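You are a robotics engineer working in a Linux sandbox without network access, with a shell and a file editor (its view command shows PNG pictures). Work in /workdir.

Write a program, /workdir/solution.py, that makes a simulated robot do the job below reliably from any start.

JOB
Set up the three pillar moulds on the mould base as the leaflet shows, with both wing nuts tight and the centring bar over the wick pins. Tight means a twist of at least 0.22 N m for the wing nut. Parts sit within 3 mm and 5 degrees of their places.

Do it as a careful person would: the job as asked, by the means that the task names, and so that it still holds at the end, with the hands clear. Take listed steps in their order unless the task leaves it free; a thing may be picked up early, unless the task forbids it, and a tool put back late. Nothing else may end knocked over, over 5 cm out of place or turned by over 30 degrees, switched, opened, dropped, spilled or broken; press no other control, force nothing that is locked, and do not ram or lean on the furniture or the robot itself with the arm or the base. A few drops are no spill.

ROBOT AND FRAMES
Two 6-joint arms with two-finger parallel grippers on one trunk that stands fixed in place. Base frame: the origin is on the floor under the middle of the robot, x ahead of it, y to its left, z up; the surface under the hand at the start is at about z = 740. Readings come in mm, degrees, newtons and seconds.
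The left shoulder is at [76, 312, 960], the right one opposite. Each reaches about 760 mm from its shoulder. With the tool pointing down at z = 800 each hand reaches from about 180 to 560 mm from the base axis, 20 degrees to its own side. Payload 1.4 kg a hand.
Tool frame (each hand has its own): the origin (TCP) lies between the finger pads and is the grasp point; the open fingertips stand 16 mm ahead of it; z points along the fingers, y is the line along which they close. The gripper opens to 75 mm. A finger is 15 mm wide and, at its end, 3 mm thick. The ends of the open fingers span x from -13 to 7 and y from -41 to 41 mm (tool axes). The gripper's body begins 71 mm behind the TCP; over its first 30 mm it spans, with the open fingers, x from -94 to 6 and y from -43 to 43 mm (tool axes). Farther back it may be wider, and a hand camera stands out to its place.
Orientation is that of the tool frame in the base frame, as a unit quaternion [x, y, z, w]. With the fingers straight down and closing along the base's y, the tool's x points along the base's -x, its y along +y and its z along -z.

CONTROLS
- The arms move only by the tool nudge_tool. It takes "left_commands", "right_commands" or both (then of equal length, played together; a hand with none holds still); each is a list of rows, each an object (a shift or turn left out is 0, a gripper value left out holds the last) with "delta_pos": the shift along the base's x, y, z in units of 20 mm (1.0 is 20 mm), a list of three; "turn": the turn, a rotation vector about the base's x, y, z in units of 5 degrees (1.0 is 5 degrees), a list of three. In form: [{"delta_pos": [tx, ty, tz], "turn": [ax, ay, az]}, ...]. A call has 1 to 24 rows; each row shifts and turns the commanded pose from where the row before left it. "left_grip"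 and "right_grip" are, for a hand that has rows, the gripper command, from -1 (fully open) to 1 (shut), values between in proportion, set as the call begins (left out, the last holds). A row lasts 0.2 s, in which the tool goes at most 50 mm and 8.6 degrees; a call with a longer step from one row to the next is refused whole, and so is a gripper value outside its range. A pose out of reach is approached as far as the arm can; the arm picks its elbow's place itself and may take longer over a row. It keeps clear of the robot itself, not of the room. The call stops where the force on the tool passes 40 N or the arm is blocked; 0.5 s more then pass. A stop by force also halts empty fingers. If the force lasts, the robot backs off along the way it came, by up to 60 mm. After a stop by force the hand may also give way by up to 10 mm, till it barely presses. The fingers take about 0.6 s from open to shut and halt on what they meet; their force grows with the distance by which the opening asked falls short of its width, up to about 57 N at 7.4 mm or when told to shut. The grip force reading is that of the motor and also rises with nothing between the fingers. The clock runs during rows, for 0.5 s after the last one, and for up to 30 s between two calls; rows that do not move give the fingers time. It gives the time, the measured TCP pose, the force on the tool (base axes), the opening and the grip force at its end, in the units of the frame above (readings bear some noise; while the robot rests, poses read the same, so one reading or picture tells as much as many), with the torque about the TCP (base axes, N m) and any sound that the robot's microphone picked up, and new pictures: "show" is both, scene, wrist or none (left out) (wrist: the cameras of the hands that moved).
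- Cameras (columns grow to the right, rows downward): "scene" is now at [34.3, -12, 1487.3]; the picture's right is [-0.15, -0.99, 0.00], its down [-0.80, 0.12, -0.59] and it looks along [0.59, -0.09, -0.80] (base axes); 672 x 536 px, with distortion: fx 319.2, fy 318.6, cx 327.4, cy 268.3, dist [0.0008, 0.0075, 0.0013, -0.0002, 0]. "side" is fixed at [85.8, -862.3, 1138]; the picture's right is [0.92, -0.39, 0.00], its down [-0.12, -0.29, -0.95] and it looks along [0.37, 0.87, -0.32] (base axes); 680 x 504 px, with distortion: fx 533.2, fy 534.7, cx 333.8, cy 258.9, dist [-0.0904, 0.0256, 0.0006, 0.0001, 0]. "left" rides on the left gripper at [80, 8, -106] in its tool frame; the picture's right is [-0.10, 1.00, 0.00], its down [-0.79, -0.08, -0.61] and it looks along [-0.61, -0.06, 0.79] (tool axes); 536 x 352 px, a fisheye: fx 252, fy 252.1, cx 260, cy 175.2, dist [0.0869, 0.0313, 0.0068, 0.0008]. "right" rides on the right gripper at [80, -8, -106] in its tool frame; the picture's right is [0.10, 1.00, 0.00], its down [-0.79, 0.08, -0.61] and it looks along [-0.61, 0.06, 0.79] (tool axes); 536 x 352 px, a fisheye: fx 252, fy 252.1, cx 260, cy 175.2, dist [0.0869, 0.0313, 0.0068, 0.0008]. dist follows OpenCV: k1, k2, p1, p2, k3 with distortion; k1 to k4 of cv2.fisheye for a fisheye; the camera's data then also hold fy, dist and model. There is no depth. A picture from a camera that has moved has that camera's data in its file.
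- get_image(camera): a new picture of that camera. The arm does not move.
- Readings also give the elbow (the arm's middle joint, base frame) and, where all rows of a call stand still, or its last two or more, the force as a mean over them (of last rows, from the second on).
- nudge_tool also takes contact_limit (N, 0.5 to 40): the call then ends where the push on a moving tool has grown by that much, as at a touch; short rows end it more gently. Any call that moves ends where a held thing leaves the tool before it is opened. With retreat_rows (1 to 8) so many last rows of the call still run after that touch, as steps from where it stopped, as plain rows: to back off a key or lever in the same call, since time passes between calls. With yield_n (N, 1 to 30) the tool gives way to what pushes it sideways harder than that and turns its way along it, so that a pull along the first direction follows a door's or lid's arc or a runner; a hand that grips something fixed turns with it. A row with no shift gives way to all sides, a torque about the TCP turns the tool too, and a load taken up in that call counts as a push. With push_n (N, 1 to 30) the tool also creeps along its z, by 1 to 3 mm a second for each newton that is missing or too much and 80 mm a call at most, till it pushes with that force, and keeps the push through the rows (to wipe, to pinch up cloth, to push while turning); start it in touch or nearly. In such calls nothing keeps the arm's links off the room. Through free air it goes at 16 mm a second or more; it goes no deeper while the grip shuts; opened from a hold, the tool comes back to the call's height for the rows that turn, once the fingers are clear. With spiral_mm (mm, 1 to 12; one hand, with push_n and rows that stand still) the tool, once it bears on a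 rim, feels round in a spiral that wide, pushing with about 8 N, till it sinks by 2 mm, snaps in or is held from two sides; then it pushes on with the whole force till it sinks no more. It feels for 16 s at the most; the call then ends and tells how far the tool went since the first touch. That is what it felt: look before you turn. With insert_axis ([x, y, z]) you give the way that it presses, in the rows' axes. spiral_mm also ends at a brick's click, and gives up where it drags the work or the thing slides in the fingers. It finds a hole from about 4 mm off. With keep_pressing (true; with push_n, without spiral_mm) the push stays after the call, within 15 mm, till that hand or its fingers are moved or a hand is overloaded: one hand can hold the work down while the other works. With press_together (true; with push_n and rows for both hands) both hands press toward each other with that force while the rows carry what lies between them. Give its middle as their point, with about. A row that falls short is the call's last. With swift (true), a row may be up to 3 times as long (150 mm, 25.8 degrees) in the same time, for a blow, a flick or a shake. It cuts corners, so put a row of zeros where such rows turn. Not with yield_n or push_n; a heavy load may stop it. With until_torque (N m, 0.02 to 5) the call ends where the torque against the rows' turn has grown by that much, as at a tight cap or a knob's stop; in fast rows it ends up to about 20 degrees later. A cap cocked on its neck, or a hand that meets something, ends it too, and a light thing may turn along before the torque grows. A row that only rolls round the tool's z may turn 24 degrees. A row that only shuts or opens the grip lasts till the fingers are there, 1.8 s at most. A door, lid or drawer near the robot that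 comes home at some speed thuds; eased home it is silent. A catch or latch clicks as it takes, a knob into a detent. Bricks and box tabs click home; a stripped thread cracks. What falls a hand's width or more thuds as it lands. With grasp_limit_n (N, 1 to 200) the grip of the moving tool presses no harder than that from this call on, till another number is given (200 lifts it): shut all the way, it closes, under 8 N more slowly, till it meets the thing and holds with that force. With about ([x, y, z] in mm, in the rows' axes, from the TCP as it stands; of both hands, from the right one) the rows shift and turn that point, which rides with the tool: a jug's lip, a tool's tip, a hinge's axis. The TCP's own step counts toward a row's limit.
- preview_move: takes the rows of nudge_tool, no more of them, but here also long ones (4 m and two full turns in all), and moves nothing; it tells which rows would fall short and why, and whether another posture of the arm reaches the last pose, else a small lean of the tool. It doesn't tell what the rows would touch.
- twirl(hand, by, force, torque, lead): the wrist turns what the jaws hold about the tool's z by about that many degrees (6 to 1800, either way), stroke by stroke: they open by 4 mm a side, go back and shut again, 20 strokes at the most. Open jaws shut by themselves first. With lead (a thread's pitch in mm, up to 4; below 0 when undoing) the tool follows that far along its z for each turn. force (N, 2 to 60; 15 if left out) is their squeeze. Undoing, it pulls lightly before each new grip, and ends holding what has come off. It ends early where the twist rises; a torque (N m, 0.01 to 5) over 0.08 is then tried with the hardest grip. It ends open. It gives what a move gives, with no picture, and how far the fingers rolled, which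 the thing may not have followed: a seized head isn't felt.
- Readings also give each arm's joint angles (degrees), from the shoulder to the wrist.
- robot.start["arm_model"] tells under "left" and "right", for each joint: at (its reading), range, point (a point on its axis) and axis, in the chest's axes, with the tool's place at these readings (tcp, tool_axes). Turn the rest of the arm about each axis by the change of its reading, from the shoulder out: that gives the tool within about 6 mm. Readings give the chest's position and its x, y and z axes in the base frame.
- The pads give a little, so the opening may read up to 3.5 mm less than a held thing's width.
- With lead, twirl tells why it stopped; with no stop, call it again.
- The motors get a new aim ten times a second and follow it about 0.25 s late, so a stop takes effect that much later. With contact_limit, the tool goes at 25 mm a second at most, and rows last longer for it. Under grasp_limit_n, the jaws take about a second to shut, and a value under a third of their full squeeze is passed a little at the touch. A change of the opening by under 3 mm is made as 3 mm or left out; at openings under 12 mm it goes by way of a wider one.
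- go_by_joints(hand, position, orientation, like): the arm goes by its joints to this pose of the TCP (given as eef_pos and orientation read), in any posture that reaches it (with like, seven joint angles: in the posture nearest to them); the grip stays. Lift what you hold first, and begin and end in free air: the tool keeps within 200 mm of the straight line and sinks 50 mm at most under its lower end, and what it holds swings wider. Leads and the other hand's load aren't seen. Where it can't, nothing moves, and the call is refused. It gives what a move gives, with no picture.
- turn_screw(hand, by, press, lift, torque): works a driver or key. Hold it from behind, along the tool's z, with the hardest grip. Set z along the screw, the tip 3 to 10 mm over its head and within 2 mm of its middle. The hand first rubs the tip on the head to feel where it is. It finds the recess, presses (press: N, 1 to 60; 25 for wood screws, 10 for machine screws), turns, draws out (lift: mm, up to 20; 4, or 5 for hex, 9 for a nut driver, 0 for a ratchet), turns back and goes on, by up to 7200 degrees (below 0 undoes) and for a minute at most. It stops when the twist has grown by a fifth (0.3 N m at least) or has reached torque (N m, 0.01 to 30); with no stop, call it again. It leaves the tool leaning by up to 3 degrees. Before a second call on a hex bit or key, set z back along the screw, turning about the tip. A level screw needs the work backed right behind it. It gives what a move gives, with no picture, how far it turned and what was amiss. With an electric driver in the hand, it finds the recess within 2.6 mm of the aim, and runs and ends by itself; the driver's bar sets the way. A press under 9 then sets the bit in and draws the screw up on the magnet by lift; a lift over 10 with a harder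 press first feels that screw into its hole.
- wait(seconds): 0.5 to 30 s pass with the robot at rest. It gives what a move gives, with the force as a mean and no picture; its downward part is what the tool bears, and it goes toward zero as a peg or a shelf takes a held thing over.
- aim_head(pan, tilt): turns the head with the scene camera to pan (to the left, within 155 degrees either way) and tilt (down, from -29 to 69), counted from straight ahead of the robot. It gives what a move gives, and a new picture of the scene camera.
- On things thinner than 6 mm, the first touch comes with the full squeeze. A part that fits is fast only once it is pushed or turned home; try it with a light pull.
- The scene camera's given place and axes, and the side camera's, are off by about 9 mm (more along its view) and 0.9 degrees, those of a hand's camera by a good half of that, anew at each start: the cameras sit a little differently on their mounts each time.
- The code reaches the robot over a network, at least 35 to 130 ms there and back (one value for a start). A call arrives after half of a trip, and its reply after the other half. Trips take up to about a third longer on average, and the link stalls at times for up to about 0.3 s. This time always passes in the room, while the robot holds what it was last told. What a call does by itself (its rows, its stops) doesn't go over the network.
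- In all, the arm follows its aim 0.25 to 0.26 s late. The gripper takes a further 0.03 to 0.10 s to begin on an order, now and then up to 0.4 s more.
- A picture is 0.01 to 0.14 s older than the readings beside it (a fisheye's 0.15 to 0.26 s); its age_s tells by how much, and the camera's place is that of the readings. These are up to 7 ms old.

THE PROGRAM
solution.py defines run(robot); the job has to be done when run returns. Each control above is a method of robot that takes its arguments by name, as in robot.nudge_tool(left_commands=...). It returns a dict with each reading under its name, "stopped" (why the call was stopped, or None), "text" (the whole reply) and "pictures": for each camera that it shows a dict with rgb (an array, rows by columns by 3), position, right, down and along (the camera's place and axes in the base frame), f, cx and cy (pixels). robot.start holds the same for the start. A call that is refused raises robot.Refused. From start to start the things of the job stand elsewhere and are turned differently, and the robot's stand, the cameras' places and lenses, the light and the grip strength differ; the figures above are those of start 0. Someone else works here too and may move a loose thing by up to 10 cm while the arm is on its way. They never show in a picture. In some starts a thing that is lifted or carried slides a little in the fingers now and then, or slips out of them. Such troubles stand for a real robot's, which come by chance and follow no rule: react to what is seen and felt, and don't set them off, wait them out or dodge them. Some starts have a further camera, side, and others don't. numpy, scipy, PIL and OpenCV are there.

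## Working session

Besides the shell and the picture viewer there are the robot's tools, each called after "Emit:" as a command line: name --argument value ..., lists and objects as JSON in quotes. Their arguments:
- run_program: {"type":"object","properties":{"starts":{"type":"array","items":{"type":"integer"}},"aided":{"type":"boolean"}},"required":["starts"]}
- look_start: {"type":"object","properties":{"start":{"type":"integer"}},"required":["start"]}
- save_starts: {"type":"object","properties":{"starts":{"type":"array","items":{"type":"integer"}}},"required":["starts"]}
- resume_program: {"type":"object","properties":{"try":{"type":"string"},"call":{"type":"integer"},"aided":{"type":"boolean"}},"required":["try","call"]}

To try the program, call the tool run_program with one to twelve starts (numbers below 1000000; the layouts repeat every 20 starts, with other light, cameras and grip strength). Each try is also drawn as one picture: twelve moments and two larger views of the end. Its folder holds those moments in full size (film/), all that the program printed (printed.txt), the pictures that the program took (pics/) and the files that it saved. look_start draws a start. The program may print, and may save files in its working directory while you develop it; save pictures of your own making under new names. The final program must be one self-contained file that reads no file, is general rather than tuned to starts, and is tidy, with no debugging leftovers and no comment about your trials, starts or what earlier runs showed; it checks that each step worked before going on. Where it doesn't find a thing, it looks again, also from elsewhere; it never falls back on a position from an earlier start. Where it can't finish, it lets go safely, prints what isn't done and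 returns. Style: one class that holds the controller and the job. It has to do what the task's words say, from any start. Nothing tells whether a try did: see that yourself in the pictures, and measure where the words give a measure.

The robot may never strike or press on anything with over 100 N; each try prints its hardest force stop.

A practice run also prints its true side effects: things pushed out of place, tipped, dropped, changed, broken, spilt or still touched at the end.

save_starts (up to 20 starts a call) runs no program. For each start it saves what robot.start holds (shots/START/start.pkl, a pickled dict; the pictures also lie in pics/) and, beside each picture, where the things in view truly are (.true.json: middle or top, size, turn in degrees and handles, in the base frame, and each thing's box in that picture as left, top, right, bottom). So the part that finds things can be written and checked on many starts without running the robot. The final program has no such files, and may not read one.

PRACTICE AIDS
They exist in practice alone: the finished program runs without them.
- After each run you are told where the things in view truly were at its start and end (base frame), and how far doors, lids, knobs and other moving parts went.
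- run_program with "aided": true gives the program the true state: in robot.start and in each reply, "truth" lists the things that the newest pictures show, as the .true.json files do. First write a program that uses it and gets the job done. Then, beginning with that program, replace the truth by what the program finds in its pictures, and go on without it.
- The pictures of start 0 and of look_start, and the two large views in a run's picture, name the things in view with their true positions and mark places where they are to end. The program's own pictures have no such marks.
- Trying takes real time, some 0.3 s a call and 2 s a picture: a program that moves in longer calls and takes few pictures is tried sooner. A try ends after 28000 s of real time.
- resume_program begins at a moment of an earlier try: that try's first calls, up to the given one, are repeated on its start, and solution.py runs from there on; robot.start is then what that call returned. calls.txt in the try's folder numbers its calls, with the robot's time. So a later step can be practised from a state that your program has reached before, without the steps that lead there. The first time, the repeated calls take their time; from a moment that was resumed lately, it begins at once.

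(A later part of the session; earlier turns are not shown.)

```bash
cd /workdir && cat src/ctl.py src/find.py
```

```text
from seek import *
#--
ERROR_SPREAD = np.array([[5, 5, 12, .8, .8, .8], [.7, .7, .7, 2.5, 2, 2.5], [.1, .04, .04, .25, .3, .3], [8, 8, 3, .5, .4, .1]])
PLAY = np.array([.1, 0, 0, 0, 0, .07])
FRICTION = np.array([.11, .3, .18, .22, .22, .19])
FOLDED = [-28, 123, 82, 90]
BACK, TALL = 45., BOARD + 80
FINGER = np.array([(6.5, 17.5, -36), (6.5, 7.05, -11), (6.5, 2.2, 16), (6.5, 0, 16), (-7.6, 0, 16), (-20.8, 0, 0), (-34.7, 0, -24)])
TIGHT = .45
Setback = RuntimeError


class Moulds:
    def __init__(self, robot):
        self.robot, self.now = robot, robot.start
        self.arms = self.left, self.right = [make_arm(robot.start, side) for side in ('left', 'right')]
        for arm in self.arms:
            arm.cast = colour_cast(robot.start['pictures'][arm.side])
            arm.view = make_view(robot.start['pictures'][arm.side], arm.cast)
            arm.given = inv(reading(self.now, arm.side)) @ arm.view.T
            arm.q = np.array(self.now[arm.side + '_joint angles'])[JOINTS]
            arm.play, arm.lead = np.zeros((2, 6))
            arm.opening, arm.held, arm.sights, arm.marks = 75., None, [], []
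            set_errors(arm, np.zeros((4, 6)))
        self.chance = np.random.default_rng(0)
        self.errors, self.floor, self.changed = np.zeros(60), TABLE, True
        self.base, self.plate, self.bar = make_base(), make_plate(), make_bar()
        self.boards = [make_board('seal board', ((80, 106), (-95, 95), (9, 31))),
                       make_board('clamp board', *[((x - 3.8, x + 3.8), (-106, 2), (9, 18)) for x in (-60.4, 60.4)])]
        self.seals, self.pins, self.tubes = ([make(size) for size in SIZES] for make in (make_seal, make_pin, make_tube))
        self.nuts = [make_nut(x) for x in (-POST, POST)]
        self.parts = [*self.seals, *self.pins, *self.tubes, self.plate, *self.nuts, self.bar]
        self.landmarks = [self.base, *self.boards]
        self.furniture = [make_leaflet(), make_tray()]
        self.shelf = make_thing('shelf', None, [block((-900, -60), (350, 1200), (0, 800))])
        self.trunk = make_thing('trunk', None, [block((-200, 150), (-500, 500), (800, 890))], T=frame())
        self.things = [*self.landmarks, *self.parts, *self.furniture, self.shelf, self.trunk]

    # Moving

    def call(self, name, **arguments):
        self.now = getattr(self.robot, name)(**arguments)
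        for arm in self.arms:
            q = np.array(self.now[arm.side + '_joint angles'])[JOINTS]
            arm.q, arm.play = q, np.clip(arm.play + arm.q - q, -PLAY, PLAY)
        return self.now['stopped']

    def pose(self, arm):
        """Where the tool truly is."""
        return carried(arm, arm.q, arm.play) @ inv(forward(arm, arm.q)) @ reading(self.now, arm.side)

    def steer(self, arm, postures, rest=2, **options):
        """Move the arm's aim through the postures; gives why it was stopped, if it was."""
        aims = [forward(arm, joints(arm, self.pose(arm)) + arm.lead)]
        for q in postures:
            aims += list(between(aims[-1], forward(arm, q), 49, 8.5))
        steps = [gap(B, A) for A, B in zip(aims, aims[1:])] + [np.zeros(6)] * rest
        arm.lead = np.zeros(6)
        for first in range(0, len(steps), 24):
            rows = [{'delta_pos': (d[:3] / 20).tolist(), 'turn': (d[3:] / 5).tolist()} for d in steps[first:first + 24]]
            stopped = self.call('nudge_tool', **{arm.side + '_commands': rows}, **options)
            if arm.held and self.now[arm.side + '_opening'] < max(arm.held.width - 3, 1):
                arm.held.part.T, arm.held = None, None
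                raise Setback('it slipped out of the fingers')
            if stopped:
                return stopped
        arm.lead = postures[-1] - joints(arm, self.pose(arm))

    def follow(self, arm, path, rest=2, touch=False, **options):
        """Lead the tool from where it is through the poses, allowing for the lag that friction gives each joint."""
        q = joints(arm, np.r_[[self.pose(arm)], path])
        lags = [np.clip(arm.lead, -FRICTION, FRICTION)]
        for step in np.diff(q, axis=0):
            lags.append(np.clip(lags[-1] + 3 * step, -FRICTION, FRICTION))
        stopped = self.steer(arm, (q + lags - lags[0] + arm.lead)[1:], rest, **options)
        if not touch:
            arm.lead = np.clip(arm.lead, -FRICTION, FRICTION)
            if stopped and not options:
                raise Setback(stopped)
        return stopped

    def bear(self, arm, T, point, force, shake=0., drift=0.):
        """Aim at a pose so that the arm pushes there with a force, circling sideways so that nothing jams."""
        q = joints(arm, T)
        start, end = joints(arm, self.pose(arm)) + arm.lead, q + drift + strain(arm, q, put(T, point), force)
        way = np.array([(start + end) / 2, end])
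        if shake:
            radius = np.array([.5, 1, 1, 1, 1, 1, 1, .8, .6, .3, 0])[:, None] * shake
            a = np.radians(np.arange(len(radius)) * 60)
            circle = joints(arm, frames(T[:3, 3] + radius * np.c_[np.cos(a), np.sin(a), 0 * a], T[:3, :3])) - q
            way = np.r_[way[:1], end + circle]
        return self.steer(arm, way, 1)

    def relax(self, arm):
        """Take the load off the arm where it stands."""
        self.bear(arm, self.pose(arm), np.zeros(3), np.zeros(3))

    def line(self, arm, T, step=8., **options):
        return self.follow(arm, between(self.pose(arm), T, step, step / 2), **options)

    def settle(self, arm, T, within=1., tries=4, point=(0, 0, 0)):
        """Go to a pose near by, and make up for the joints' softness till the tool's point is there."""
        for _ in range(tries):
            at = self.pose(arm)
            if np.linalg.norm((put(T, point) - put(at, point)) * [1, 1, .5]) < within and np.linalg.norm(gap(T, at)[3:]) < 1:
                break
            self.line(arm, T)

    def grip(self, arm, opening, force=200):
        arm.opening = float(round(opening))
        self.call('nudge_tool', **{arm.side + '_commands': [{}], arm.side + '_grip': 1 - arm.opening / 37.5}, grasp_limit_n=force)
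        return self.now[arm.side + '_opening']

    def clearance(self, arm, poses, opening=None, skip=None, touch=False, floor=TABLE):
        """The least distance of the hand, and of what it holds, from the things around, for each pose."""
        balls = hand_balls(arm.opening if opening is None else opening)
        if touch:
            balls = balls - np.outer(np.interp(balls[:, 2], [-15, 5], [0, 4]), [0, 0, 0, 1])
        if arm.held:
            skip = arm.held.part
            edges = put(arm.held.T, np.concatenate([s.edges[::5, :3] for s in skip.shape if s.sign > 0]))
            balls = np.r_[balls, np.insert(edges[::1 + len(edges) // 150], 3, 1, axis=1)]
        P = np.einsum('nij,mj->nmi', poses[:, :3, :3], balls[:, :3]) + poses[:, None, :3, 3]
        motor = [[*(arm.wrist + (arm.points[4] - arm.wrist) * k), 1] for k in (1, 1.7)]
        P = np.concatenate([P, (links(arm, inverse(arm, poses))[3] @ np.transpose(motor))[:, :3].swapaxes(1, 2)], 1)
        radius = np.r_[balls[:, 3], 40, 40]
        return np.minimum(self.least_gap(P, radius, skip), (P[..., 2] - radius).min(1) - np.maximum(floor, self.floor))

    def least_gap(self, P, radius, skip):
        """The least distance from the things for each row of balls."""
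        least = (P[..., 2] - TABLE - radius).min(1)
        middle = P.mean(1)
        size = np.linalg.norm(P - middle[:, None], axis=2).max(1)
        for thing in self.things:
            if thing.T is not None and thing is not skip:
                near = distance(thing, middle) < size + np.minimum(least, 60) + np.max(radius)
                if near.any():
                    least[near] = np.minimum(least[near], (distance(thing, P[near]) - radius).min(1))
        return least

    def raised(self, arm, T, rise):
        """The posture with the tool that much higher, drawn toward the shoulder as far as its reach needs."""
        inward = unit((arm.points[0] - T[:3, 3]) * [1, 1, 0])
        q = joints(arm, frames(T[:3, 3] + Z * rise + np.outer(np.arange(0, 200, 10), inward), T[:3, :3]))
        fine = np.flatnonzero(room(arm, q) > min(2, room(arm, joints(arm, T)) - .1))
        return q[fine[0]] if len(fine) else joints(arm, T)

    def travel(self, arm, T, margin=20.):
        """Go to a pose by the lowest way that keeps clear of the things."""
        best, ends = None, (self.pose(arm), T)
        for height in (0, 830, 870, 910, 950, 990, 1030, 1070):
            stations = [joints(arm, ends[0]), *(self.raised(arm, E, max(0, height - E[2, 3])) for E in ends), joints(arm, T)]
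            q = np.concatenate([np.linspace(a, b, 41) for a, b in zip(stations, stations[1:])])
            path = carried(arm, q)
            effort = np.maximum(np.linalg.norm(np.diff(path[:, :3, 3], axis=0), axis=1) / 38,
                                np.linalg.norm(turn_of(path[1:, :3, :3] @ path[:-1, :3, :3].swapaxes(1, 2)), axis=1) / 7)
            effort = np.r_[0, effort.cumsum()] + 1e-9 * np.arange(len(q))

            def sampled(n):
                return carried(arm, np.transpose([np.interp(np.linspace(0, effort[-1], n), effort, j) for j in q.T]))
            path = sampled(int(effort[-1] * 3) + 3)
            away = path[:, None, :3, 3] - path[[0, -1], :3, 3]
            free = self.clearance(arm, path, floor=np.where(np.linalg.norm(away[..., :2], axis=2).min(1) > 80, TALL - 15, TABLE))
            away = np.linalg.norm(away, axis=2) * .3
            spare = (free - np.minimum(margin, (free[[0, -1]] + away - 1).min(1))).min()
            if best is None or spare > best[0]:
                best = spare, sampled(int(effort[-1]) + 2)[1:]
            if spare >= 0:
                break
        return self.follow(arm, best[1], rest=3)

    def park(self, arm):
        self.travel(arm, carried(arm, np.array([0 if arm is self.left else -60, *FOLDED, 0.])))

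    def make_way(self, arm):
        """Get the other arm out of this one's way."""
        other = self.left if arm is self.right else self.right
        if abs(other.q[1:5] - FOLDED).max() > 10:
            self.park(other)
        return arm

    def nearest(self, point):
        return self.make_way(min(self.arms, key=lambda arm: np.linalg.norm(arm.points[0] - point)))

    def fold(self, arm):
        """Draw the hand in toward its shoulder, so that it swings clear of the furniture at the side."""
        self.follow(arm, carried(arm, np.linspace(arm.q, [arm.q[0], *FOLDED, arm.q[5]], 7)[1:]), rest=0)

    # Seeing

    def around(self, thing, T, skip=()):
        """The shapes and poses of the things that may hide a part of this one at T."""
        return [(t.shape, t.T) for t in self.things if t is not thing and t.T is not None and t.shape
                and all(t is not s for s in skip) and distance(t, T[None, :3, 3])[0] < 150]

    def refit(self, thing, views, reach, doubt, slack=.01, mates=()):
        """Find a thing near its pose; mates are things that are fixed to it."""
        others, mates = self.around(thing, thing.T, mates), [(t.shape, inv(thing.T) @ t.T) for t in mates]
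        T = slide(views, thing.shape, thing.T, reach, others, mates)
        return max((fit(views, thing.shape, start, doubt, others, prior=thing.T, slack=slack, mates=mates) for start in (T, thing.T)),
                   key=lambda f: f.score - .004 * ((gap(f.T, thing.T) / doubt) ** 2).sum())

    def blind(self, arm):
        """The part of the hand's picture that the hand itself may fill."""
        hand = np.zeros(arm.view.size[::-1], np.uint8)
        finger = np.r_[FINGER, [(-70, 0, -40), (6.5, 0, -71), (6.5, 32, -60)]] + Y * self.now[arm.side + '_opening'] / 2
        body = [(x, y, z) for x in (-94, 10) for y in (-75, 0, 75) for z in (-58, -110)]
        for points in (finger, finger * [1, -1, 1], body):
            cv2.fillConvexPoly(hand, cv2.convexHull(lens(arm.view, put(inv(arm.mount), points)).astype(np.int32)), 1)
        return cv2.dilate(hand, np.ones((9, 9)))

    def snap(self, arm):
        v = make_view(self.robot.get_image(camera=arm.side)['pictures'][arm.side], arm.cast)
        v.T = self.pose(arm) @ arm.mount
        if arm.held:
            arm.held.part.T = self.pose(arm) @ arm.held.T
        dark = (v.smooth.max(2) < .55 * v.level) & (np.ptp(v.smooth, axis=2) < .12 * v.level)
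        v.free = 1 - cv2.dilate(cv2.morphologyEx(self.blind(arm) & dark, cv2.MORPH_OPEN, np.ones((3, 3))), np.ones((7, 7)))
        return v

    def look(self, arm, at):
        """A picture of a place; the base or the board next to it shows where the hand is, better than the joints do."""
        arm.foot = arm.stand
        v = self.snap(arm)
        mark = min(self.landmarks, key=lambda t: distance(t, at[None])[0])
        mates = [p for p in [*self.seals, self.plate] if p.seated and mark is self.base]
        found = self.refit(mark, [v], 9, [2, 2, 2, .4, .4, .4], mates=mates)
        v.anchored = found.score > .45
        if v.anchored:
            arm.foot = mark.T @ inv(found.T) @ arm.foot
        v.T = self.pose(arm) @ arm.mount
        return v

    def vantages(self, arm, target, ranges, margin):
        """Tool poses that look at a point, the most upright first."""
        azimuth = angle(Z, X, target - arm.points[0])
        side, tilt, roll, stand = spread((-75, -50, -25, 0, 25, 50, 75), (0, 15, 30, 45, 60), range(-135, 136, 45), ranges)
        R = pointing(azimuth + side, tilt, roll)
        poses = frames(target - R[:, :, 2] * stand[:, None], R)[np.argsort(tilt + abs(roll) + abs(side), kind='stable')]
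        poses = poses[(room(arm, joints(arm, poses)) > 6) & (poses[:, :3, :3] @ arm.mount[:3, 3] @ Z > 20)]
        return poses[self.clearance(arm, poses) > margin]

    def outlooks(self, arm, middle, count):
        """High tool poses that together show all the table around a point from several sides."""
        poses = np.concatenate([self.vantages(arm, middle + 90 * d, (230, 290), 40) for d in ring(1, 0, n=4)])
        eyes = poses @ arm.mount
        x, y = spread(*[np.arange(-240, 241, 40)] * 2)
        ground = np.c_[x, y, 0 * x] + middle
        C = np.einsum('nmi,nij->nmj', ground - eyes[:, None, :3, 3], eyes[:, :3, :3])
        worth = sample(np.pad(1 - self.blind(arm)[1:-1, 1:-1], 1), lens(arm.view, C)) * np.minimum(
            350 * (eyes[:, 2, 3:] - TABLE) / (C * C).sum(2), 1)
        need, chosen = np.exp(-(x * x + y * y) / 300 ** 2), []
        for _ in range(count):
            chosen.append((worth @ need).argmax())
            need *= 1 - .6 * worth[chosen[-1]]
            worth *= np.minimum(np.linalg.norm(eyes[:, :3, 3] - eyes[chosen[-1], :3, 3], axis=1, keepdims=True) / 120, 1)
        return poses[sorted(chosen, key=lambda i: joints(arm, poses[i])[5])]

    def adjust(self, guesses):
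        """Fit the arms' errors and the landmarks' places to all sights of them and of the fingers."""
        def misses(x):
            places = x[48:].reshape(3, 4)
            for mark, guess, d in zip(self.landmarks, guesses, places):
< truncated lines 264-286 >
...       return max((fit([v], shape, T, [20] * 3 + [5] * 3, reaches=(6, 5, 3, 2, 2)) for T in starts), key=lambda f: f.score)
        found, s.reversed = best([s.mark.T, T, *starts]), 0.
        if s.mark is self.base:
            other = best([found.T @ ROUND[12]])
            other.T, s.reversed = other.T @ ROUND[12], other.score - found.score
            found = other if s.reversed > 0 else found
        if found.score > .5 and found.seen > 500:
            doubt = 4 * np.linalg.inv(found.info) + np.diag([.4, .4, .4, .12, .12, .15]) ** 2
            s.T, s.weight = inv(v.T) @ found.T, np.linalg.cholesky(np.linalg.inv(doubt)).T
            arm.sights.append(s)

    def mark_fingers(self, arm, v, opening, reach):
        """Where the view shows the edges of the fingers."""
        corners = FINGER + Y * (opening / 2 + .5)
        P, along = np.concatenate([
            [np.linspace(a, b, 2 * n + 1)[1::2], np.tile(unit(b - a), (n, 1))]
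            for i, n in ((0, 14), (1, 10), (2, 3), (4, 9), (5, 10)) for a, b in (corners[i:i + 2], corners[i:i + 2] * [1, -1, 1])], 1)
        uv = lens(v, put(inv(arm.mount), P))
        normal = unit((lens(v, put(inv(arm.mount), P + along / 10)) - uv)[:, ::-1] * [1, -1])
        offset, weight = match(v, Bag(uv=uv, normal=normal, line=np.zeros(len(P), bool), channels=np.array([CHANNELS[None]])), reach)
        return Bag(view=v, P=P, uv=uv + normal * offset[:, None], normal=normal, weight=weight * 2 / reach)

    def round_trip(self, arm):
        """Tool poses that look at the base in postures as unlike each other as can be."""
        far = np.linalg.norm(self.base.T[:2, 3] - arm.points[0, :2]) > 600
        poses = self.vantages(arm, self.base.T[:3, 3] + 40 * Z, (130, 170, 220) if far else (100, 130, 170), 40)
        q = joints(arm, poses) * [2, .5, .5, 1, 1.5, .6]
        chosen = [0]
        while len(chosen) < min(10, len(q)):
            chosen.append(np.linalg.norm(q[:, None] - q[chosen], axis=2).min(1).argmax())
        return poses[[0] + sorted(chosen[1:], key=lambda i: q[i, 5])]

    def calibrate(self):
        """Look at the boards and the base from many postures, and learn how the arms and cameras truly sit."""
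        self.floor, guesses = TALL, [mark.T for mark in self.landmarks]
        rigid = [(thing, thing.T) for thing in (*self.furniture, *self.pins) if thing.T is not None]
        for arm, board in zip(self.arms, self.boards):
            shots = []
            for mark in board, self.base:
                for T in self.outlooks(arm, board.T[:3, 3], 5) if mark is board else self.round_trip(arm):
                    self.travel(arm, T, 35)
                    shots.append(Bag(view=self.snap(arm), mark=mark, q=arm.q, play=arm.play,
                                     rest=inv(forward(arm, arm.q)) @ reading(self.now, arm.side)))
                    self.sight(arm, shots[-1], 60 if len(arm.sights) < 2 else 36)
                    self.adjust(guesses)
                    for thing, first in rigid:
                        thing.T = frame(self.errors[48:].reshape(3, 4)[:, :3].mean(0)) @ first
            arm.sights = []
            for shot in shots:
                self.sight(arm, shot, 12)
            fingers = make_view({**self.robot.start['pictures'][arm.side],
                                 'rgb': np.percentile([s.view.rgb for s in shots], 75, axis=0).astype(np.uint8)})
            for reach in (10, 6, 4, 2, 2):
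                arm.marks = [self.mark_fingers(arm, fingers, 75, reach)]
                self.adjust(guesses)
            for shot in shots:
                del shot.view
            self.park(arm)
            if len(arm.sights) < 7:
                raise Setback(f'the {arm.side} camera does not make out the base and its board')
        if sum(s.reversed for arm in self.arms for s in arm.sights) > 0:
            self.base.T = self.base.T @ ROUND[12]
from ctl import *
#--
    # Finding

    def level_under(self, P):
        """The height of the table, board or base under the points."""
        z = np.full(len(P), TABLE)
        for mark in self.landmarks:
            if mark.T is not None:
                Q = put(inv(mark.T), P)
                for b in mark.blocks[mark.blocks[:, 6] == 0]:
                    z[(abs(Q[:, :2] - b[:2]) < b[3:5]).all(1)] = TABLE + b[2] + b[5]
        return z

    def laid(self, part, T):
        """The nearest pose in which the part rests flat, and whether it then lies wholly on one level."""
        if part.kind == 'pin' and abs(T[2, 2]) > .8:
            return frame([*T[:2, 3], BOARD + 2], T[:3, :3]), True
        if part.kind == 'tube' and T[2, 2] < -.7:
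            T = T @ part.same[-1]
        lean = min(part.leans, key=lambda a: abs(np.degrees(np.arccos(T[2, 2])) - a))
        way = np.cross(Z, T[:3, 2]) if lean else T[:3, 0]
        if lean and part.kind == 'nut':
            way = T[:3, 0] * np.sign(T[:3, 0] @ way)
        flat = frame(R=spin(Z, angle(Z, X, way))) @ resting(part, lean)
        flat = frame((middle_of(part, T) - middle_of(part, flat)) * [1, 1, 0]) @ flat
        levels = self.level_under(put(flat, np.concatenate([s.edges[:, :3] for s in part.shape])))
        return frame(Z * levels.max()) @ flat, np.ptp(levels) < 1

    def tumble(self, part, middle, views):
        """Find how a nut lies, by trying all ways against the spans of its silhouettes."""
        ways, sightings = unit(ring(1, 0, n=16))[:, :2].T, []
        for v in views:
            _, labels, _, centres = cv2.connectedComponentsWithStats((v.channels[..., 5] > 120 * BRASSY).astype(np.uint8))
            scale = v.f[0] / np.linalg.norm(v.T[:3, 3] - middle)
            near = np.linalg.norm(centres - pixel(v, middle), axis=1) < 20 * scale
            uv = np.argwhere(np.isin(labels, 1 + np.flatnonzero(near[1:])))[:, ::-1]
            if len(uv) > 60 * scale ** 2:
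                sightings.append((v, (uv @ ways).max(0) + .5))
        if len(sightings) < 2:
            return Bag(T=frame(middle), score=0., seen=0.)
        across = [np.eye(3) - np.outer(*[ray(v, ways @ span / 8)] * 2) for v, span in sightings]
        middle = np.linalg.solve(sum(across) + np.eye(3) / 1e3, sum(a @ v.T[:3, 3] for a, (v, _) in zip(across, sightings)) + middle / 1e3)
        R = Rotation.random(4000, random_state=1).as_matrix()
        points = np.concatenate([s.points[::1 + len(s.points) // 20] for s in part.shape])
        centre = points[(points @ R[:, 0].T).argmax(0)].mean(0)
        points = (points - centre) @ R.swapaxes(1, 2) + middle
        misses = [(pixel(v, points) @ ways).max(1) - span for v, span in sightings]
        cost = sum(((m - m @ ways.T @ ways / 8) ** 2).mean(1) for m in misses)
        return max((fit(views, part.shape, frame(middle, R[i]) @ frame(-centre), [3, 3, 3, 15, 15, 15], reaches=(4, 3, 3, 2, 2), slack=.5)
                    for i in np.argsort(cost)[:8]), key=lambda f: f.score)

    def candidate(self, thing, T, views):
        """Fit a thing whose footprint has been seen at T."""
        if thing.kind == 'nut':
            return self.tumble(thing, T[:3, 3] + (BOARD + 4) * Z, views)
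        T = frame(TABLE * Z) @ T
        if not thing.grasps:
            f = fit(views, thing.shape, slide(views, thing.shape, T, 12), [20, 20, 10, 1, 1, 4], reaches=(6, 5, 3, 2, 2), prior=T)
            f.T = frame(at_height(views[0], pixel(views[0], f.T[:3, 3]), TABLE), spin(Z, angle(Z, X, f.T[:3, 0])))
            return f
        T[2, 3] += self.level_under(middle_of(thing, T)[None])[0] - TABLE + 9 * (thing.kind == 'plate')
        starts = [T, T @ ROUND[12]] if thing.kind == 'plate' else [T]
        others = self.around(thing, T)
        return max((fit(views, thing.shape, slide(views, thing.shape, S, 12, others, turns=(-8, 0, 8), level=True), [4, 4, 4, 6, 6, 6],
                        others, (4, 3, 3, 2, 2), slack=.7) for S in starts), key=lambda f: f.score)

    def search(self, things, views, zone):
        """Find things of one kind in a zone of the table, by their footprints first and then by their edges."""
        found, first = [], things[0]
        for known in self.things:
            if known.T is not None and known.kind != 'board' and first.grasps:
                zone = zone & (distance(known, np.insert(GROUND, 2, BOARD + 10, axis=2)) > 0)
        for k, (_, height, tint, _) in enumerate(first.looks):
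            field = chart(views, TABLE + 4 + height, tint)
            for thing in things[:1] if first.kind in ('nut', 'pin') else things:
                lean, _, _, yaws = thing.looks[k]
                rest = resting(thing, lean) if thing.footprint is None else frame()
                footprint = put(rest, corners(thing))[:, :2] if thing.footprint is None else np.array(thing.footprint, float)
                for likeness, T in matches(field, footprint, yaws, zone, len(things) + 5):
                    f = self.candidate(thing, T @ rest, views)
                    f.worth = f.score * min(1, f.seen / 60) + .15 * min(likeness, 1.4)
                    found += [(f, t) for t in things if t.name == thing.name or t.kind == 'pin']
        for f, thing in sorted(found, key=lambda pair: -pair[0].worth):
            taken = any(t.T is not None and distance(t, middle_of(thing, f.T)[None])[0] < (0 if t.kind == 'board' else 4)
                        for t in self.things if t.kind != 'board' or t.kind != thing.kind)
            phantom = any(np.linalg.norm(f.T[:3, 3] - p) < 12 for p in thing.phantoms)
            if thing.T is None and f.worth > thing.sure and not taken and not phantom:
                thing.T = f.T

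    def find_bench(self):
        """Find the base, the boards and what stands behind them with the head's camera."""
        x, y = np.moveaxis(GROUND, 2, 0)
        for pan, tilt in (-8, 58), (-25, 52), (12, 52), (-8, 45):
            self.call('aim_head', pan=pan, tilt=tilt)
            picture = self.now['pictures']['scene']
            views = [make_view(picture, colour_cast(picture))]
            if self.base.T is None:
                self.search([self.base], views, x < 700)
            if self.base.T is not None:
                ahead, left = self.base.T[:2, 3]
                for thing, zone in zip(self.boards + self.furniture, (y > left + 100, y < left - 100, x > ahead + 90, x > ahead + 90)):
                    if thing.T is None:
                        self.search([thing], views, zone)
            if all(t.T is not None for t in self.landmarks + self.furniture):
                break
        if any(t.T is None for t in self.landmarks):
            raise Setback('the base and the boards are not all in sight')
        self.shelf.T = frame(self.boards[0].T[:3, 3])
        self.rack_pins()

    def rack_pins(self):
        for pin, y in zip(self.pins, (-69.5, 0, 69.5)):
            if not pin.seated:
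                pin.T = self.boards[0].T @ frame([91.5, y, 11])

    def miss_moved(self, views, skip=None):
        """Forget the loose parts that the views should show and do not."""
        for part in self.parts:
            if part.T is not None and not part.seated and part is not skip:
                found = fit(views, part.shape, part.T, [4, 4, 3, 8, 8, 8], self.around(part, part.T), (6, 4, 3, 2, 2), slack=1)
                if found.seen > 200 and found.score < .25:
                    part.T, self.changed = None, True

    def survey(self, afresh):
        """Look over the table from above and find the loose parts; afresh, from new sides and trusting nothing."""
        self.floor, views = TALL, []
        middles = [mark.T[:3, 3] + afresh * self.chance.uniform(-70, 70, 3) * [1, 1, 0] for mark in self.boards + [self.base] * afresh]
        for part in self.parts:
            if afresh and not part.seated:
                part.T = None
        self.rack_pins()
        for middle in middles:
            arm = self.nearest(middle)
            for T in self.outlooks(arm, middle, 5):
                self.travel(arm, T, 35)
                views.append(self.look(arm, middle))
        leaflet = self.furniture[0]
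        if leaflet.T is not None:
            T = slide(views, leaflet.shape, leaflet.T, 24, turns=(-4, -2, 0, 2, 4), level=True)
            found = fit(views, leaflet.shape, T, [9, 9, .3, .2, .2, 3], reaches=(6, 4, 3, 2), slack=2)
            leaflet.T = found.T if found.score > .5 else leaflet.T
        self.miss_moved(views)
        zone = np.min([np.linalg.norm(GROUND - middle[:2], axis=2) for middle in middles], 0) < 350
        for kind in ('plate', 'seal', 'nut', 'tube', 'bar', 'pin'):
            lost = [p for p in self.parts if p.kind == kind and p.T is None]
            if lost:
                self.search(lost, views, zone)
        self.floor, self.changed = TABLE, False

    def locate(self, part):
        """Make sure that the part's place is known, and that of the others after a change."""
        for again in range(4):
            if part.T is None or self.changed:
                self.survey(again > 0)
            if part.T is None:
                part.phantoms = []
        if part.T is None:
            raise LookupError(f'the {part.name} is nowhere to be seen')

    def two_views(self, middle, skip=None):
        """Close views of a point from two sides."""
        arm = self.nearest(middle)
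        poses = self.vantages(arm, middle, (80, 110, 140), 20)
        if not len(poses):
            raise Setback('it lies out of reach')
        eyes = (poses @ arm.mount)[:, :3, 3]
        sights = unit(eyes - middle)
        cost = np.interp(self.least_gap(np.linspace(eyes, middle + 0 * eyes, 30, axis=1)[:, :-3], 0, skip), [0, 20], [2, 0])
        cost += np.arange(len(poses)) / len(poses) + np.linalg.norm(eyes - middle, axis=1) / 200 + self.chance.uniform(0, .2, len(poses))
        views = []
        for i in cost.argmin(), (cost + 5 * np.maximum(sights @ sights[cost.argmin()], .6)).argmin():
            self.travel(arm, poses[i])
            views.append(self.look(arm, middle))
        return views

    def inspect(self, part):
        """Look at a loose part from two sides and find how it lies."""
        first, middle = part.T, middle_of(part, part.T)
        views = self.two_views(middle, part)
        fits = [self.tumble(part, middle, views)] if part.kind == 'nut' else []
        for part.T in self.laid(part, first)[0], first:
            fits.append(self.refit(part, views, 12, [6, 6, 3, 8, 8, 8], .5))
        found = max(fits, key=lambda f: f.score)
        T, even = self.laid(part, found.T)
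        flat = fit(views, part.shape, T, [4, 4, .5, .4, .4, 6], self.around(part, T), (5, 4, 3, 2, 2), slack=.7)
        part.T = flat.T if flat.score > found.score - (.15 if even else .02) else found.T
        self.miss_moved(views, part)
        if max(flat.score, found.score) < .35:
            part.T, part.phantoms = None, [*part.phantoms, first[:3, 3]]
        if part.T is None or self.changed:
            raise Setback('things are not where they were')
```

```bash
cd /workdir && sed -n 258,292p src/ctl.py
```

```text
    def adjust(self, guesses):
        """Fit the arms' errors and the landmarks' places to all sights of them and of the fingers."""
        def misses(x):
            places = x[48:].reshape(3, 4)
            for mark, guess, d in zip(self.landmarks, guesses, places):
                mark.T = moved(guess, np.r_[d[:3], 0, 0, d[3]])
            shared = places.mean(0) * [1, 1, 0, 0]
            out = [shared / 20, ((places - shared) / [10, 10, .3, 4]).ravel()]
            for arm, errors in zip(self.arms, x[:48].reshape(2, 4, 6)):
                set_errors(arm, errors)
                out.append((errors / ERROR_SPREAD).ravel())
                if arm.sights:
                    q, play, rest, seen, weight, known = map(np.array, zip(*[(s.q, s.play, s.rest, s.T, s.weight, s.mark.T) for s in arm.sights]))
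                    out.append((weight @ gap(carried(arm, q, play) @ rest @ arm.mount @ seen, known)[..., None]).ravel())
                out += [((lens(m.view, put(inv(arm.mount), m.P)) - m.uv) * m.normal).sum(1) * m.weight for m in arm.marks]
            return np.concatenate(out)
        self.errors = least_squares(misses, self.errors, loss='soft_l1', f_scale=2, max_nfev=7).x
        return misses(self.errors)

    def sight(self, arm, s, reach):
        """Note where a shot shows its landmark, and which way round the base fits it better."""
        v, shape = s.view, s.mark.shape
        v.T = carried(arm, s.q, s.play) @ s.rest @ arm.mount
        T = slide([v], shape, s.mark.T, reach, turns=(-4, 0, 4))
        starts = [slide([v], shape, frame((T - v.T)[:3, 3] * nearer) @ T, 9, turns=(-2, 0, 2)) for nearer in (-.06, -.03, .03)]

        def best(starts):
            return max((fit([v], shape, T, [20] * 3 + [5] * 3, reaches=(6, 5, 3, 2, 2)) for T in starts), key=lambda f: f.score)
        found, s.reversed = best([s.mark.T, T, *starts]), 0.
        if s.mark is self.base:
            other = best([found.T @ ROUND[12]])
            other.T, s.reversed = other.T @ ROUND[12], other.score - found.score
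            found = other if s.reversed > 0 else found
        if found.score > .5 and found.seen > 500:
```

```bash
cd /workdir && cat src/job.py
```

```text
from ctl import *
#--
    def check_hold(self, arm, v):
        """See how the held part sits in the fingers."""
        held = arm.held
        lever = np.eye(6)
        lever[:3, 3:] = np.radians(np.cross(np.eye(3), held.first[:3, 3] - held.pad)).T
        doubt = lever @ np.diag(held.part.give) ** 2 @ lever.T
        tool = v.T @ inv(arm.mount)
        held.part.T = tool @ held.T
        others = [(shape, inv(tool) @ T) for shape, T in self.around(held.part, held.part.T)]
        own = Bag(**{**vars(v), 'T': arm.mount})
        found = max((fit([own], held.part.shape, frame(x * X) @ held.T, doubt, others, (6, 4, 3, 2, 2), held.first) for x in (0, -3, 3)),
                    key=lambda f: f.score)
        if found.score > .4:
            held.T = found.T
        held.part.T = tool @ held.T

    # Planning

    def awkwardness(self, arm, part, poses, aims, opening, rise, touch):
        """The cost of working on a part with the tool at each pose; infinite where it is out of reach or meets something."""
        cost = np.full(len(poses), np.inf)
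        at = np.flatnonzero((poses[:, 2, 2] < -.05) & (abs(poses[:, 2, 1]) < .6))
        ways = np.array([poses[at], poses[at] @ frame(-BACK * Z), frame(rise * Z) @ poses[at]])
        q = joints(arm, ways)
        spare = room(arm, q).min(0)
        fine = spare > 1
        if fine.any():
            free = np.minimum(*(self.clearance(arm, way, min(75, opening), part, touch) for way in ways[:2, fine]))
            sight = np.linspace((ways[0, fine] @ arm.mount)[:, :3, 3], aims[at[fine]], 30, axis=1)[:, :-3]
            cost[at[fine]] = np.where(free > 0, 12 / spare[fine] + 6 / (abs(free) + .5) + (q[0, fine, 5] / 150) ** 2
                                      + np.interp(self.least_gap(sight, 0, part), [0, 12], [4, 0]), np.inf)
        return cost

    def choices(self, part, places, rise, gape=None, grasps=None):
        """For each arm, place and grasp, how awkward the best tool pose is, and how the part is turned for it."""
        places = np.array(places)[:, None] @ part.same
        aims = places[..., :3, 3].reshape(-1, 3) + 12 * Z
        cost = np.array([[self.awkwardness(arm, part, (places @ g.T).reshape(-1, 4, 4), aims, g.width + (gape or g.gape), rise, g.touch)
                          .reshape(places.shape[:2]) + g.cost / 2 for g in grasps or part.grasps] for arm in self.arms]).swapaxes(1, 2)
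        return cost.min(3), places[np.arange(len(places))[:, None], cost.argmin(3)]

    def improvise(self, part, n=2500):
        """Rough grasps, drawn at random, for shifting a part that the proper ones do not reach."""
        found, draw = [], self.chance
        for ends, across, width in part.pinches:
            S = part.T @ part.same[draw.integers(len(part.same), size=n)]
            skew, along, depth = draw.normal(0, .12, (n, 3)), draw.uniform(-1, 1, n), draw.uniform(5, 14.5, n)
            y = unit(S[:, :3, :3] @ across + skew)
            z = unit(cross(y, cross(draw.normal(0, .8, (n, 3)) * [1, 1, 0] - Z, y)))
            R, pads = np.stack([cross(y, z), y, z], 2), np.outer(depth, Z) - 2 * X
            points = np.insert(np.mean(ends, 0) + np.outer(along, np.ptp(ends, axis=0) / 2), 3, 1, axis=1)
            poses = frames((S @ points[..., None])[:, :3, 0] - (R @ pads[..., None])[..., 0], R)
            own = 30 * np.linalg.norm(skew, axis=1) + 4 * abs(along) + depth / 2
            for arm in self.arms:
                cost = own + np.maximum(*(self.awkwardness(arm, part, poses, poses[:, :3, 3], width + gape, 30, part.flat) for gape in (0, 13)))
                found += [(cost[i], Bag(T=inv(part.T) @ poses[i], pad=pads[i], width=width, gape=13, touch=part.flat, cost=2 * own[i], rough=True))
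                          for i in np.argsort(cost)[:8] if cost[i] < np.inf]
        return [g for _, g in sorted(found, key=lambda pair: pair[0])[:10]]

    def rested(self, part, lean, yaws, count):
        """Poses of the part, leaning by so much about its x, on free and level spots between it and the base."""
        ends = np.array([board.T[:3, 3] for board in self.boards])
        x, y = spread(ends[:, 0].mean() + np.arange(-100, 131, 23), np.arange(ends[1, 1] - 85, ends[0, 1] + 86, 23))
        P = np.c_[x, y, self.level_under(np.c_[x, y, x])]
        P = P[(P[:, 2] <= BOARD) & (self.least_gap((P + 45 * Z)[:, None], 0, part) > 35)]
        P = P[np.argsort(np.linalg.norm(P - part.T[:3, 3], axis=1) + np.linalg.norm(P - self.base.T[:3, 3], axis=1))]
        turns = ROUND[::24 // yaws] @ resting(part, lean)
        half = np.ptp(put(turns[0], corners(part)), axis=0) / 2 + 8
        outline = np.column_stack(spread(*(np.linspace(-h, h, 2 + int(h / 8)) for h in half[:2]), [15])) @ ROUND[::24 // yaws, :3, :3].swapaxes(1, 2)
        chosen, poses = [], np.zeros((0, 4, 4))
        for p in P:
            if len(chosen) < count and all(np.linalg.norm(p - c) > 55 for c in chosen):
                level = (self.level_under((outline + p).reshape(-1, 3)) == p[2]).reshape(yaws, -1).all(1)
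                fine = level & (self.least_gap(outline + p, 0, part) > 14)
                chosen, poses = chosen + [p] * int(fine.any()), np.r_[poses, frame(p) @ turns[fine]]
        return poses

    def sweeps(self, arm, nut, T):
        """How far each grasp can turn a nut at T in one stroke, for starts ten degrees apart."""
        way = screwed(T[:3, 3], np.arange(0, 360, 10))[:, None] @ T @ np.array([g.T for g in nut.grasps])
        q = joints(arm, way)
        fine = (room(arm, q) > 2) & (room(arm, joints(arm, way @ frame(-25 * Z))) > 0) & [not g.touch for g in nut.grasps]
        if fine.any():
            fine[fine] = self.clearance(arm, way[fine], 50, nut) > .5
        fine &= np.roll(fine, -1, 0) & (abs(np.roll(q[..., 5], -1, 0) - q[..., 5]) < 60)
        return np.array([np.cumprod(np.roll(fine, -k, 0), 0).sum(0) for k in range(36)]) * 10

    def goals(self, part):
        """The options for bringing a part home; a nut must leave the wrist room to turn it."""
        home = self.base.T @ part.home
        if part.kind != 'nut':
            return self.choices(part, [home], part.rise, 7)
        sweeps = np.array([self.sweeps(arm, part, home) for arm in self.arms])
        places = home @ frames(np.zeros(3), spin(Z, -np.arange(0, 360, 10)))
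        cost = np.where(sweeps > 70, 6 - sweeps / 40 + [20 * (g.width < 30) for g in part.grasps], np.inf)
        return cost, np.broadcast_to(places[:, None], sweeps.shape + (4, 4))

    def plan(self, part):
        """The next move of a part: straight to its goal if that is easy, else to a spot from which it is."""
        def move(grasps, start, end, final):
            cost = start[0] + end[0]
            i, j, k = np.unravel_index(cost.argmin(), cost.shape)
            return Bag(cost=cost.min(), arm=self.arms[i], grasp=grasps[k], start=start[1][i, 0, k], end=end[1][i, j, k], final=final)
        start = self.choices(part, [part.T], 30)
        lying = part.T[2, 2] < .8 if part.kind == 'nut' else abs(part.T[2, 2]) < .8
        final = not (lying and part.kind == 'nut')
        if final:
            goal = self.goals(part)
        else:
            goals = np.concatenate([self.rested(part, lean, 12, 8) for lean in (24, 31, 37)])
            cost, poses = self.choices(part, goals, 30)
            goal = cost + np.interp(goals[:, 2, 2], [.8, .91], [6, 0])[:, None], poses
        moves = [move(part.grasps, start, goal, final)]
        stops = np.zeros((0, 4, 4))
        if moves[0].cost > (9 if final else 22) or part.failures > 2:
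            if final and part.kind != 'pin':
                stops = self.rested(part, 0, 24 if len(part.same) < 24 else 1, 16)
            if lying:
                stops = np.r_[stops, self.rested(part, part.leans[-1], 12, 8)]
        if len(stops):
            cost, poses = self.choices(part, stops, 30)
            onward = (cost + goal[0].min(1, keepdims=True)).min((0, 2))[:, None] + 1
            moves.append(move(part.grasps, start, (cost + onward, poses), False))
            rough = self.improvise(part) if min(m.cost for m in moves) > 35 or part.failures > 2 else []
            if rough:
                cost, poses = self.choices(part, stops, 30, grasps=rough)
                moves.append(move(rough, self.choices(part, [part.T], 30, grasps=rough), (cost + onward - 15, poses), False))
        best = min(moves, key=lambda m: m.cost)
        if best.cost == np.inf:
            raise Setback('no grasp is in reach')
        return best

    # Handling

    def take(self, arm, part, g, force):
        """Move in on a part from behind the grasp and shut the fingers on it."""
        before = arm.opening
        for back in (22, 8, 0):
            self.line(arm, part.T @ g.T @ frame(-back * Z))
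        self.settle(arm, part.T @ g.T, .8, 2, g.pad)
        if g.touch:
            self.line(arm, frame(-2 * Z) @ part.T @ g.T, touch=True)
        width = self.grip(arm, 0, force)
        if not max(g.width * (.3 if g.rough else 1) - 5, 1) < width < g.width + (8 if g.rough else 3):
            self.grip(arm, before)
            self.line(arm, self.pose(arm) @ frame(-BACK * Z), 10)
            raise Setback('the fingers did not close on it')
        first = moved(frame(), gap(inv(self.pose(arm)) @ part.T @ g.T, frame()) * [1, 0, 1, 0, 1, 0]) @ inv(g.T)
        arm.held = Bag(part=part, T=first, first=first, pad=g.pad, width=width, origin=part.T)

    def pick(self, move, part):
        arm, g = self.make_way(move.arm), move.grasp
        part.T = move.start
        self.grip(arm, min(75, g.width + g.gape))
        self.travel(arm, part.T @ g.T @ frame(-BACK * Z))
        found = self.refit(part, [self.look(arm, part.T[:3, 3])], 14, [4, 4, .7, .5, .5, 2])
        if found.score < .35:
            raise Setback('it is not where it was')
        part.T = found.T
        self.take(arm, part, g, part.force)
        self.line(arm, frame(30 * Z) @ self.pose(arm), 6)

    def release(self, arm, back=BACK):
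        held, arm.held = arm.held, None
        held.part.T = self.pose(arm) @ held.T
        self.grip(arm, np.clip(held.width + (7 if held.part.kind == 'plate' else 11), 14, 75))
        self.line(arm, self.pose(arm) @ frame(-back * Z), 10)

    def lower(self, arm, T, end=-1.):
        """Lower the held part toward a pose till it is there or bears on something."""
        stalls = 0
        while self.height(arm, T) > end and stalls < 2:
            before = self.height(arm, T)
            self.line(arm, frame(Z * min(before - 3.5, before * .4)) @ T @ inv(arm.held.T), 3, touch=True)
            stalls = stalls + 1 if before - self.height(arm, T) < 1 else 0

    def press(self, arm, T, force, shake):
        """Push the held part down toward a pose with a growing force."""
        held, drift = arm.held, np.zeros(6)
        miss = gap(self.pose(arm) @ held.T, T)
        for push in [*np.arange(4, force, 3), force, force]:
            before, goal = miss[2], frame(Z * miss[2]) @ T @ inv(held.T)
            drift += .5 * (joints(arm, goal) - joints(arm, self.pose(arm))) * (push > 4)
            stopped = self.bear(arm, goal, held.T[:3, 3], -push * Z, shake, drift)
            miss = gap(self.pose(arm) @ held.T, T)
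            if stopped or miss[2] < -6 or np.linalg.norm(miss[:2]) > 6 or (miss[2] < 1.5 and before - miss[2] < 1.2):
                break
        self.relax(arm)

    def set_down(self, arm, T):
        self.travel(arm, frame(25 * Z) @ T @ inv(arm.held.T))
        self.check_hold(arm, self.look(arm, T[:3, 3]))
        self.lower(arm, T, -4)
        self.relax(arm)
        self.release(arm)

    def plain_spot(self, arm, T):
        """A pose near T in which the camera sees the held part's foot against the bare table."""
        poses = frames(T[:3, 3] + [s * r + Z * h for h in (10, 50) for r in (50, 80, 110) for s in ring(1, 0, n=12)], T[:3, :3])
        poses = poses[(room(arm, joints(arm, poses)) > 2) & (self.clearance(arm, poses) > 15)]
        if not len(poses):
            return T
        feet, eyes = (poses @ arm.held.T)[:, :3, 3], (poses @ arm.mount)[:, :3, 3]
        behind = np.linspace(feet, feet + (feet - eyes) * ((TABLE - feet[:, 2]) / (feet - eyes)[:, 2])[:, None], 8, axis=1)
        free = np.min([distance(t, behind).min(1) for t in self.things if t.T is not None and t is not arm.held.part], 0)
        return poses[np.argmax(np.minimum(free, 35) - np.linalg.norm(poses[:, :3, 3] - T[:3, 3], axis=1) / 20)]

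    def hover(self, arm, T, height):
        """Bring the held part exactly over a pose."""
        self.settle(arm, frame(height * Z) @ T @ inv(arm.held.T), .6, 4, arm.held.T[:3, 3])

    def height(self, arm, T):
        """How far the held part is over a pose."""
        return (self.pose(arm) @ arm.held.T - T)[2, 3]

    def anchor(self, arm, thing, v, reach, doubt):
        """Let a thing whose place is known show where the hand is; gives the fit."""
        found = self.refit(thing, [v], reach, doubt)
        if found.score > .45:
            arm.foot = frame(thing.T[:3, 3] - found.T[:3, 3]) @ arm.foot
            v.T = self.pose(arm) @ arm.mount
        return found

    def take_aim(self, arm, T):
        """See where the held part and its place are from the hand."""
        part = arm.held.part
        v = self.look(arm, T[:3, 3])
        if part.kind in ('pin', 'tube'):
            seal = min(self.seals, key=lambda s: np.linalg.norm(s.T[:3, 3] - T[:3, 3]))
            self.anchor(arm, seal, v, 4, [1.5, 1.5, .2, .2, .2, .2])
        if part.kind != 'pin':
            self.check_hold(arm, v)

    def thread(self, arm, T):
        """Turn the held nut onto its stud, and try it with a light pull."""
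        held = arm.held
        self.lower(arm, T, -4)
        down = frame(self.height(arm, T) * Z) @ T @ inv(held.T)
        self.bear(arm, down, held.T[:3, 3], -3 * Z)
        way = screwed(T[:3, 3], np.arange(5, 61, 5)) @ down
        self.follow(arm, way, touch=True)
        before = self.height(arm, T)
        self.bear(arm, way[-1], held.T[:3, 3], 5 * Z)
        caught = self.height(arm, T) < min(before + 3.5, 3.5)
        self.relax(arm)
        return caught

    def push_home(self, arm, T):
        """Lower the held part into its place and press it home."""
        part = arm.held.part
        self.lower(arm, T)
        self.press(arm, T, part.push, part.shake)
        self.look(arm, T[:3, 3])
        return self.height(arm, T) < part.mouth / 3 + 2.5

    def seat(self, arm, T):
        """Bring the held part home, feeling about for its place if it does not go in at once."""
        held, part = arm.held, arm.held.part
        above = frame((part.rise + 8) * Z) @ T
        if part.kind == 'pin':
            self.travel(arm, self.plain_spot(arm, above @ inv(held.T)), 15)
            self.check_hold(arm, self.snap(arm))
        self.travel(arm, above @ inv(held.T), 15)
        self.hover(arm, T, part.rise + 4)
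        self.take_aim(arm, T)
        for aside in np.r_[np.zeros((2, 3)), ring(1.5, 0, n=5), ring(2.8, 0, n=5)]:
            self.hover(arm, T, part.mouth + 4)
            self.take_aim(arm, T)
            self.hover(arm, frame(aside) @ T, part.mouth + 2.5)
            if (self.thread if part.kind == 'nut' else self.push_home)(arm, frame(aside) @ T):
                break
        else:
            self.hover(arm, T, part.rise + 8)
            raise Setback('it does not go into its place')
        self.release(arm)
        part.T = frame(T[:3, 3], part.T[:3, :3]) if part.kind == 'nut' else T
        found = self.refit(part, [self.look(arm, T[:3, 3])], 6, [2, 2, 1, 2, 2, 2])
        miss = abs(gap(found.T, part.T))
        part.seated = found.score > .3 and miss[:3].max() < 5 and miss[3:5].max() < 6
        if not part.seated:
            part.T = found.T
            raise Setback('it does not sit in its place')

    def install(self, part):
        """Take a part one move nearer to its place."""
        self.locate(part)
        if part is self.bar:
            self.align_pins()
        self.inspect(part)
        move = self.plan(part)
        self.pick(move, part)
        (self.seat if move.final else self.set_down)(move.arm, move.end)

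    def stroke(self, arm, nut):
        """Turn a nut on as far as the wrist goes; gives whether it is tight."""
        sweeps = self.sweeps(arm, nut, nut.T)[::18]
        j, k = np.unravel_index((np.minimum(sweeps, 200) / [1 + g.cost / 15 for g in nut.grasps]).argmax(), sweeps.shape)
        g, nut.T = nut.grasps[k], nut.T @ nut.same[j]
        if not sweeps[j, k]:
            raise Setback('no grasp is in reach')
        if arm.opening < g.width + 9:
            self.grip(arm, g.width + 11)
        self.travel(arm, nut.T @ g.T @ frame(-25 * Z), 8)
        found = self.anchor(arm, nut, self.look(arm, nut.T[:3, 3]), 6, [2, 2, .5, .3, .3, 8])
        if found.score > .45:
            nut.T = frame(nut.T[:3, 3], spin(Z, angle(Z, X, found.T[:3, 0])))
        self.take(arm, nut, g, 200)

        def turned(degrees):
            return screwed((self.pose(arm) @ arm.held.T)[:3, 3], degrees) @ self.pose(arm)

        def twist():
            return self.now[arm.side + '_ft_torque'][2]
        start, tight = self.pose(arm), False
        if self.follow(arm, turned(np.arange(5, min(sweeps[j, k], 221), 5)), until_torque=.25):
            for _ in range(5):
                self.follow(arm, turned([2, 4]), touch=True)
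                tight = twist() > TIGHT
                if tight:
                    break
            self.relax(arm)
        after = screwed(nut.T[:3, 3], (10 - angle(Z, start[:3, 1], self.pose(arm)[:3, 1])) % 360 - 10) @ nut.T
        self.release(arm, 25)
        nut.T = after
        return tight

    def tighten(self, nut):
        arm = self.make_way(max(self.arms, key=lambda a: self.sweeps(a, nut, nut.T).max()))
        for _ in range(40):
            if self.stroke(arm, nut):
                nut.tight = True
                return
        raise Setback('it does not get tight')

    def tip_offsets(self):
        """How far the pins' tips stand from where they would if the pins were upright."""
        views = self.two_views(put(self.base.T, Z * 125))
        dx, dy = spread(*[np.arange(-10, 10.1, .5)] * 2)
        offsets, out = np.c_[dx, dy, 0 * dx], []
        for pin in self.pins:
            P = put(self.base.T, pin.home[:3, 3]) + (offsets + 126 * Z)[:, None] * np.c_[[.86, .89, .92, .95, .975, .99, 1.03]]
            votes = 0
            for v in views:
                grey = cv2.GaussianBlur(v.rgb.min(2) / (v.rgb.max(2) + 15.), (0, 0), .8)
                side = unit(np.cross(Z, P - v.T[:3, 3])) * 3.2
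                middle, left, right = (sample(grey, pixel(v, P + s * side)) for s in (0, -1, 1))
                votes = votes + (middle - np.maximum(left, right)) @ [1, 1, 1, 1, 1, 1, -1.5]
            out.append(offsets[votes.argmax()])
        return out

    def align_pins(self):
        """Stand the pins upright, so that their tips meet the bar's holes."""
        for _ in range(4):
            offsets = self.tip_offsets()
            for pin, offset in zip(self.pins, offsets):
                pin.T = frame(put(self.base.T, pin.home[:3, 3]), turn(np.degrees(np.cross(Z, offset) / 126)))
            leaning = [(pin, offset) for pin, offset in zip(self.pins, offsets) if np.linalg.norm(offset) > 1.6]
            if not leaning:
                break
            for pin, offset in leaning:
                cost, poses = self.choices(pin, [pin.T], 10)
                i, j, k = np.unravel_index(cost.argmin(), cost.shape)
                arm, g, pin.T = self.make_way(self.arms[i]), pin.grasps[k], poses[i, j, k]
                self.grip(arm, 20)
                self.travel(arm, pin.T @ g.T @ frame(-25 * Z), 10)
                self.look(arm, pin.T[:3, 3])
                self.take(arm, pin, g, 10)
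                self.settle(arm, frame(-offset) @ pin.T @ g.T, .5, 4, g.pad)
                self.release(arm, 25)

    def empty_hands(self):
        for arm in self.arms:
            if arm.held:
                self.set_down(arm, arm.held.origin)

    def persist(self, part, step, done):
        """Repeat a step till it has worked, putting back what is in hand after each setback."""
        for _ in range(12):
            if done():
                return
            try:
                self.empty_hands()
                step(part)
            except Setback as trouble:
                part.failures += 1
                print(f'{part.name}: {trouble}')
        if not done():
            raise LookupError(f'the {part.name} could not be set up')

    def get_ready(self):
        self.fold(self.left)
        for arm in self.arms:
            self.park(arm)
        self.find_bench()
        self.calibrate()

    def assemble(self):
        for part in self.parts:
            self.persist(part, self.install, lambda: part.seated)
            if part is self.nuts[-1]:
                for nut in self.nuts:
                    self.persist(nut, self.tighten, lambda: nut.tight)

    def withdraw(self):
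        self.empty_hands()
        for arm in self.arms:
            self.park(arm)

    def run(self):
        for steps in (self.get_ready, self.assemble), (self.withdraw,):
            try:
                for step in steps:
                    step()
            except (Setback, LookupError, self.robot.Refused) as trouble:
                print('Cannot go on:', trouble)
        undone = [f'{p.name} not in place' for p in self.parts if not p.seated] + ['wing nut not tight' for n in self.nuts if not n.tight]
        print('Not done: ' + ', '.join(undone) if undone else 'The moulds are set up.')


def run(robot):
    Moulds(robot).run()
```

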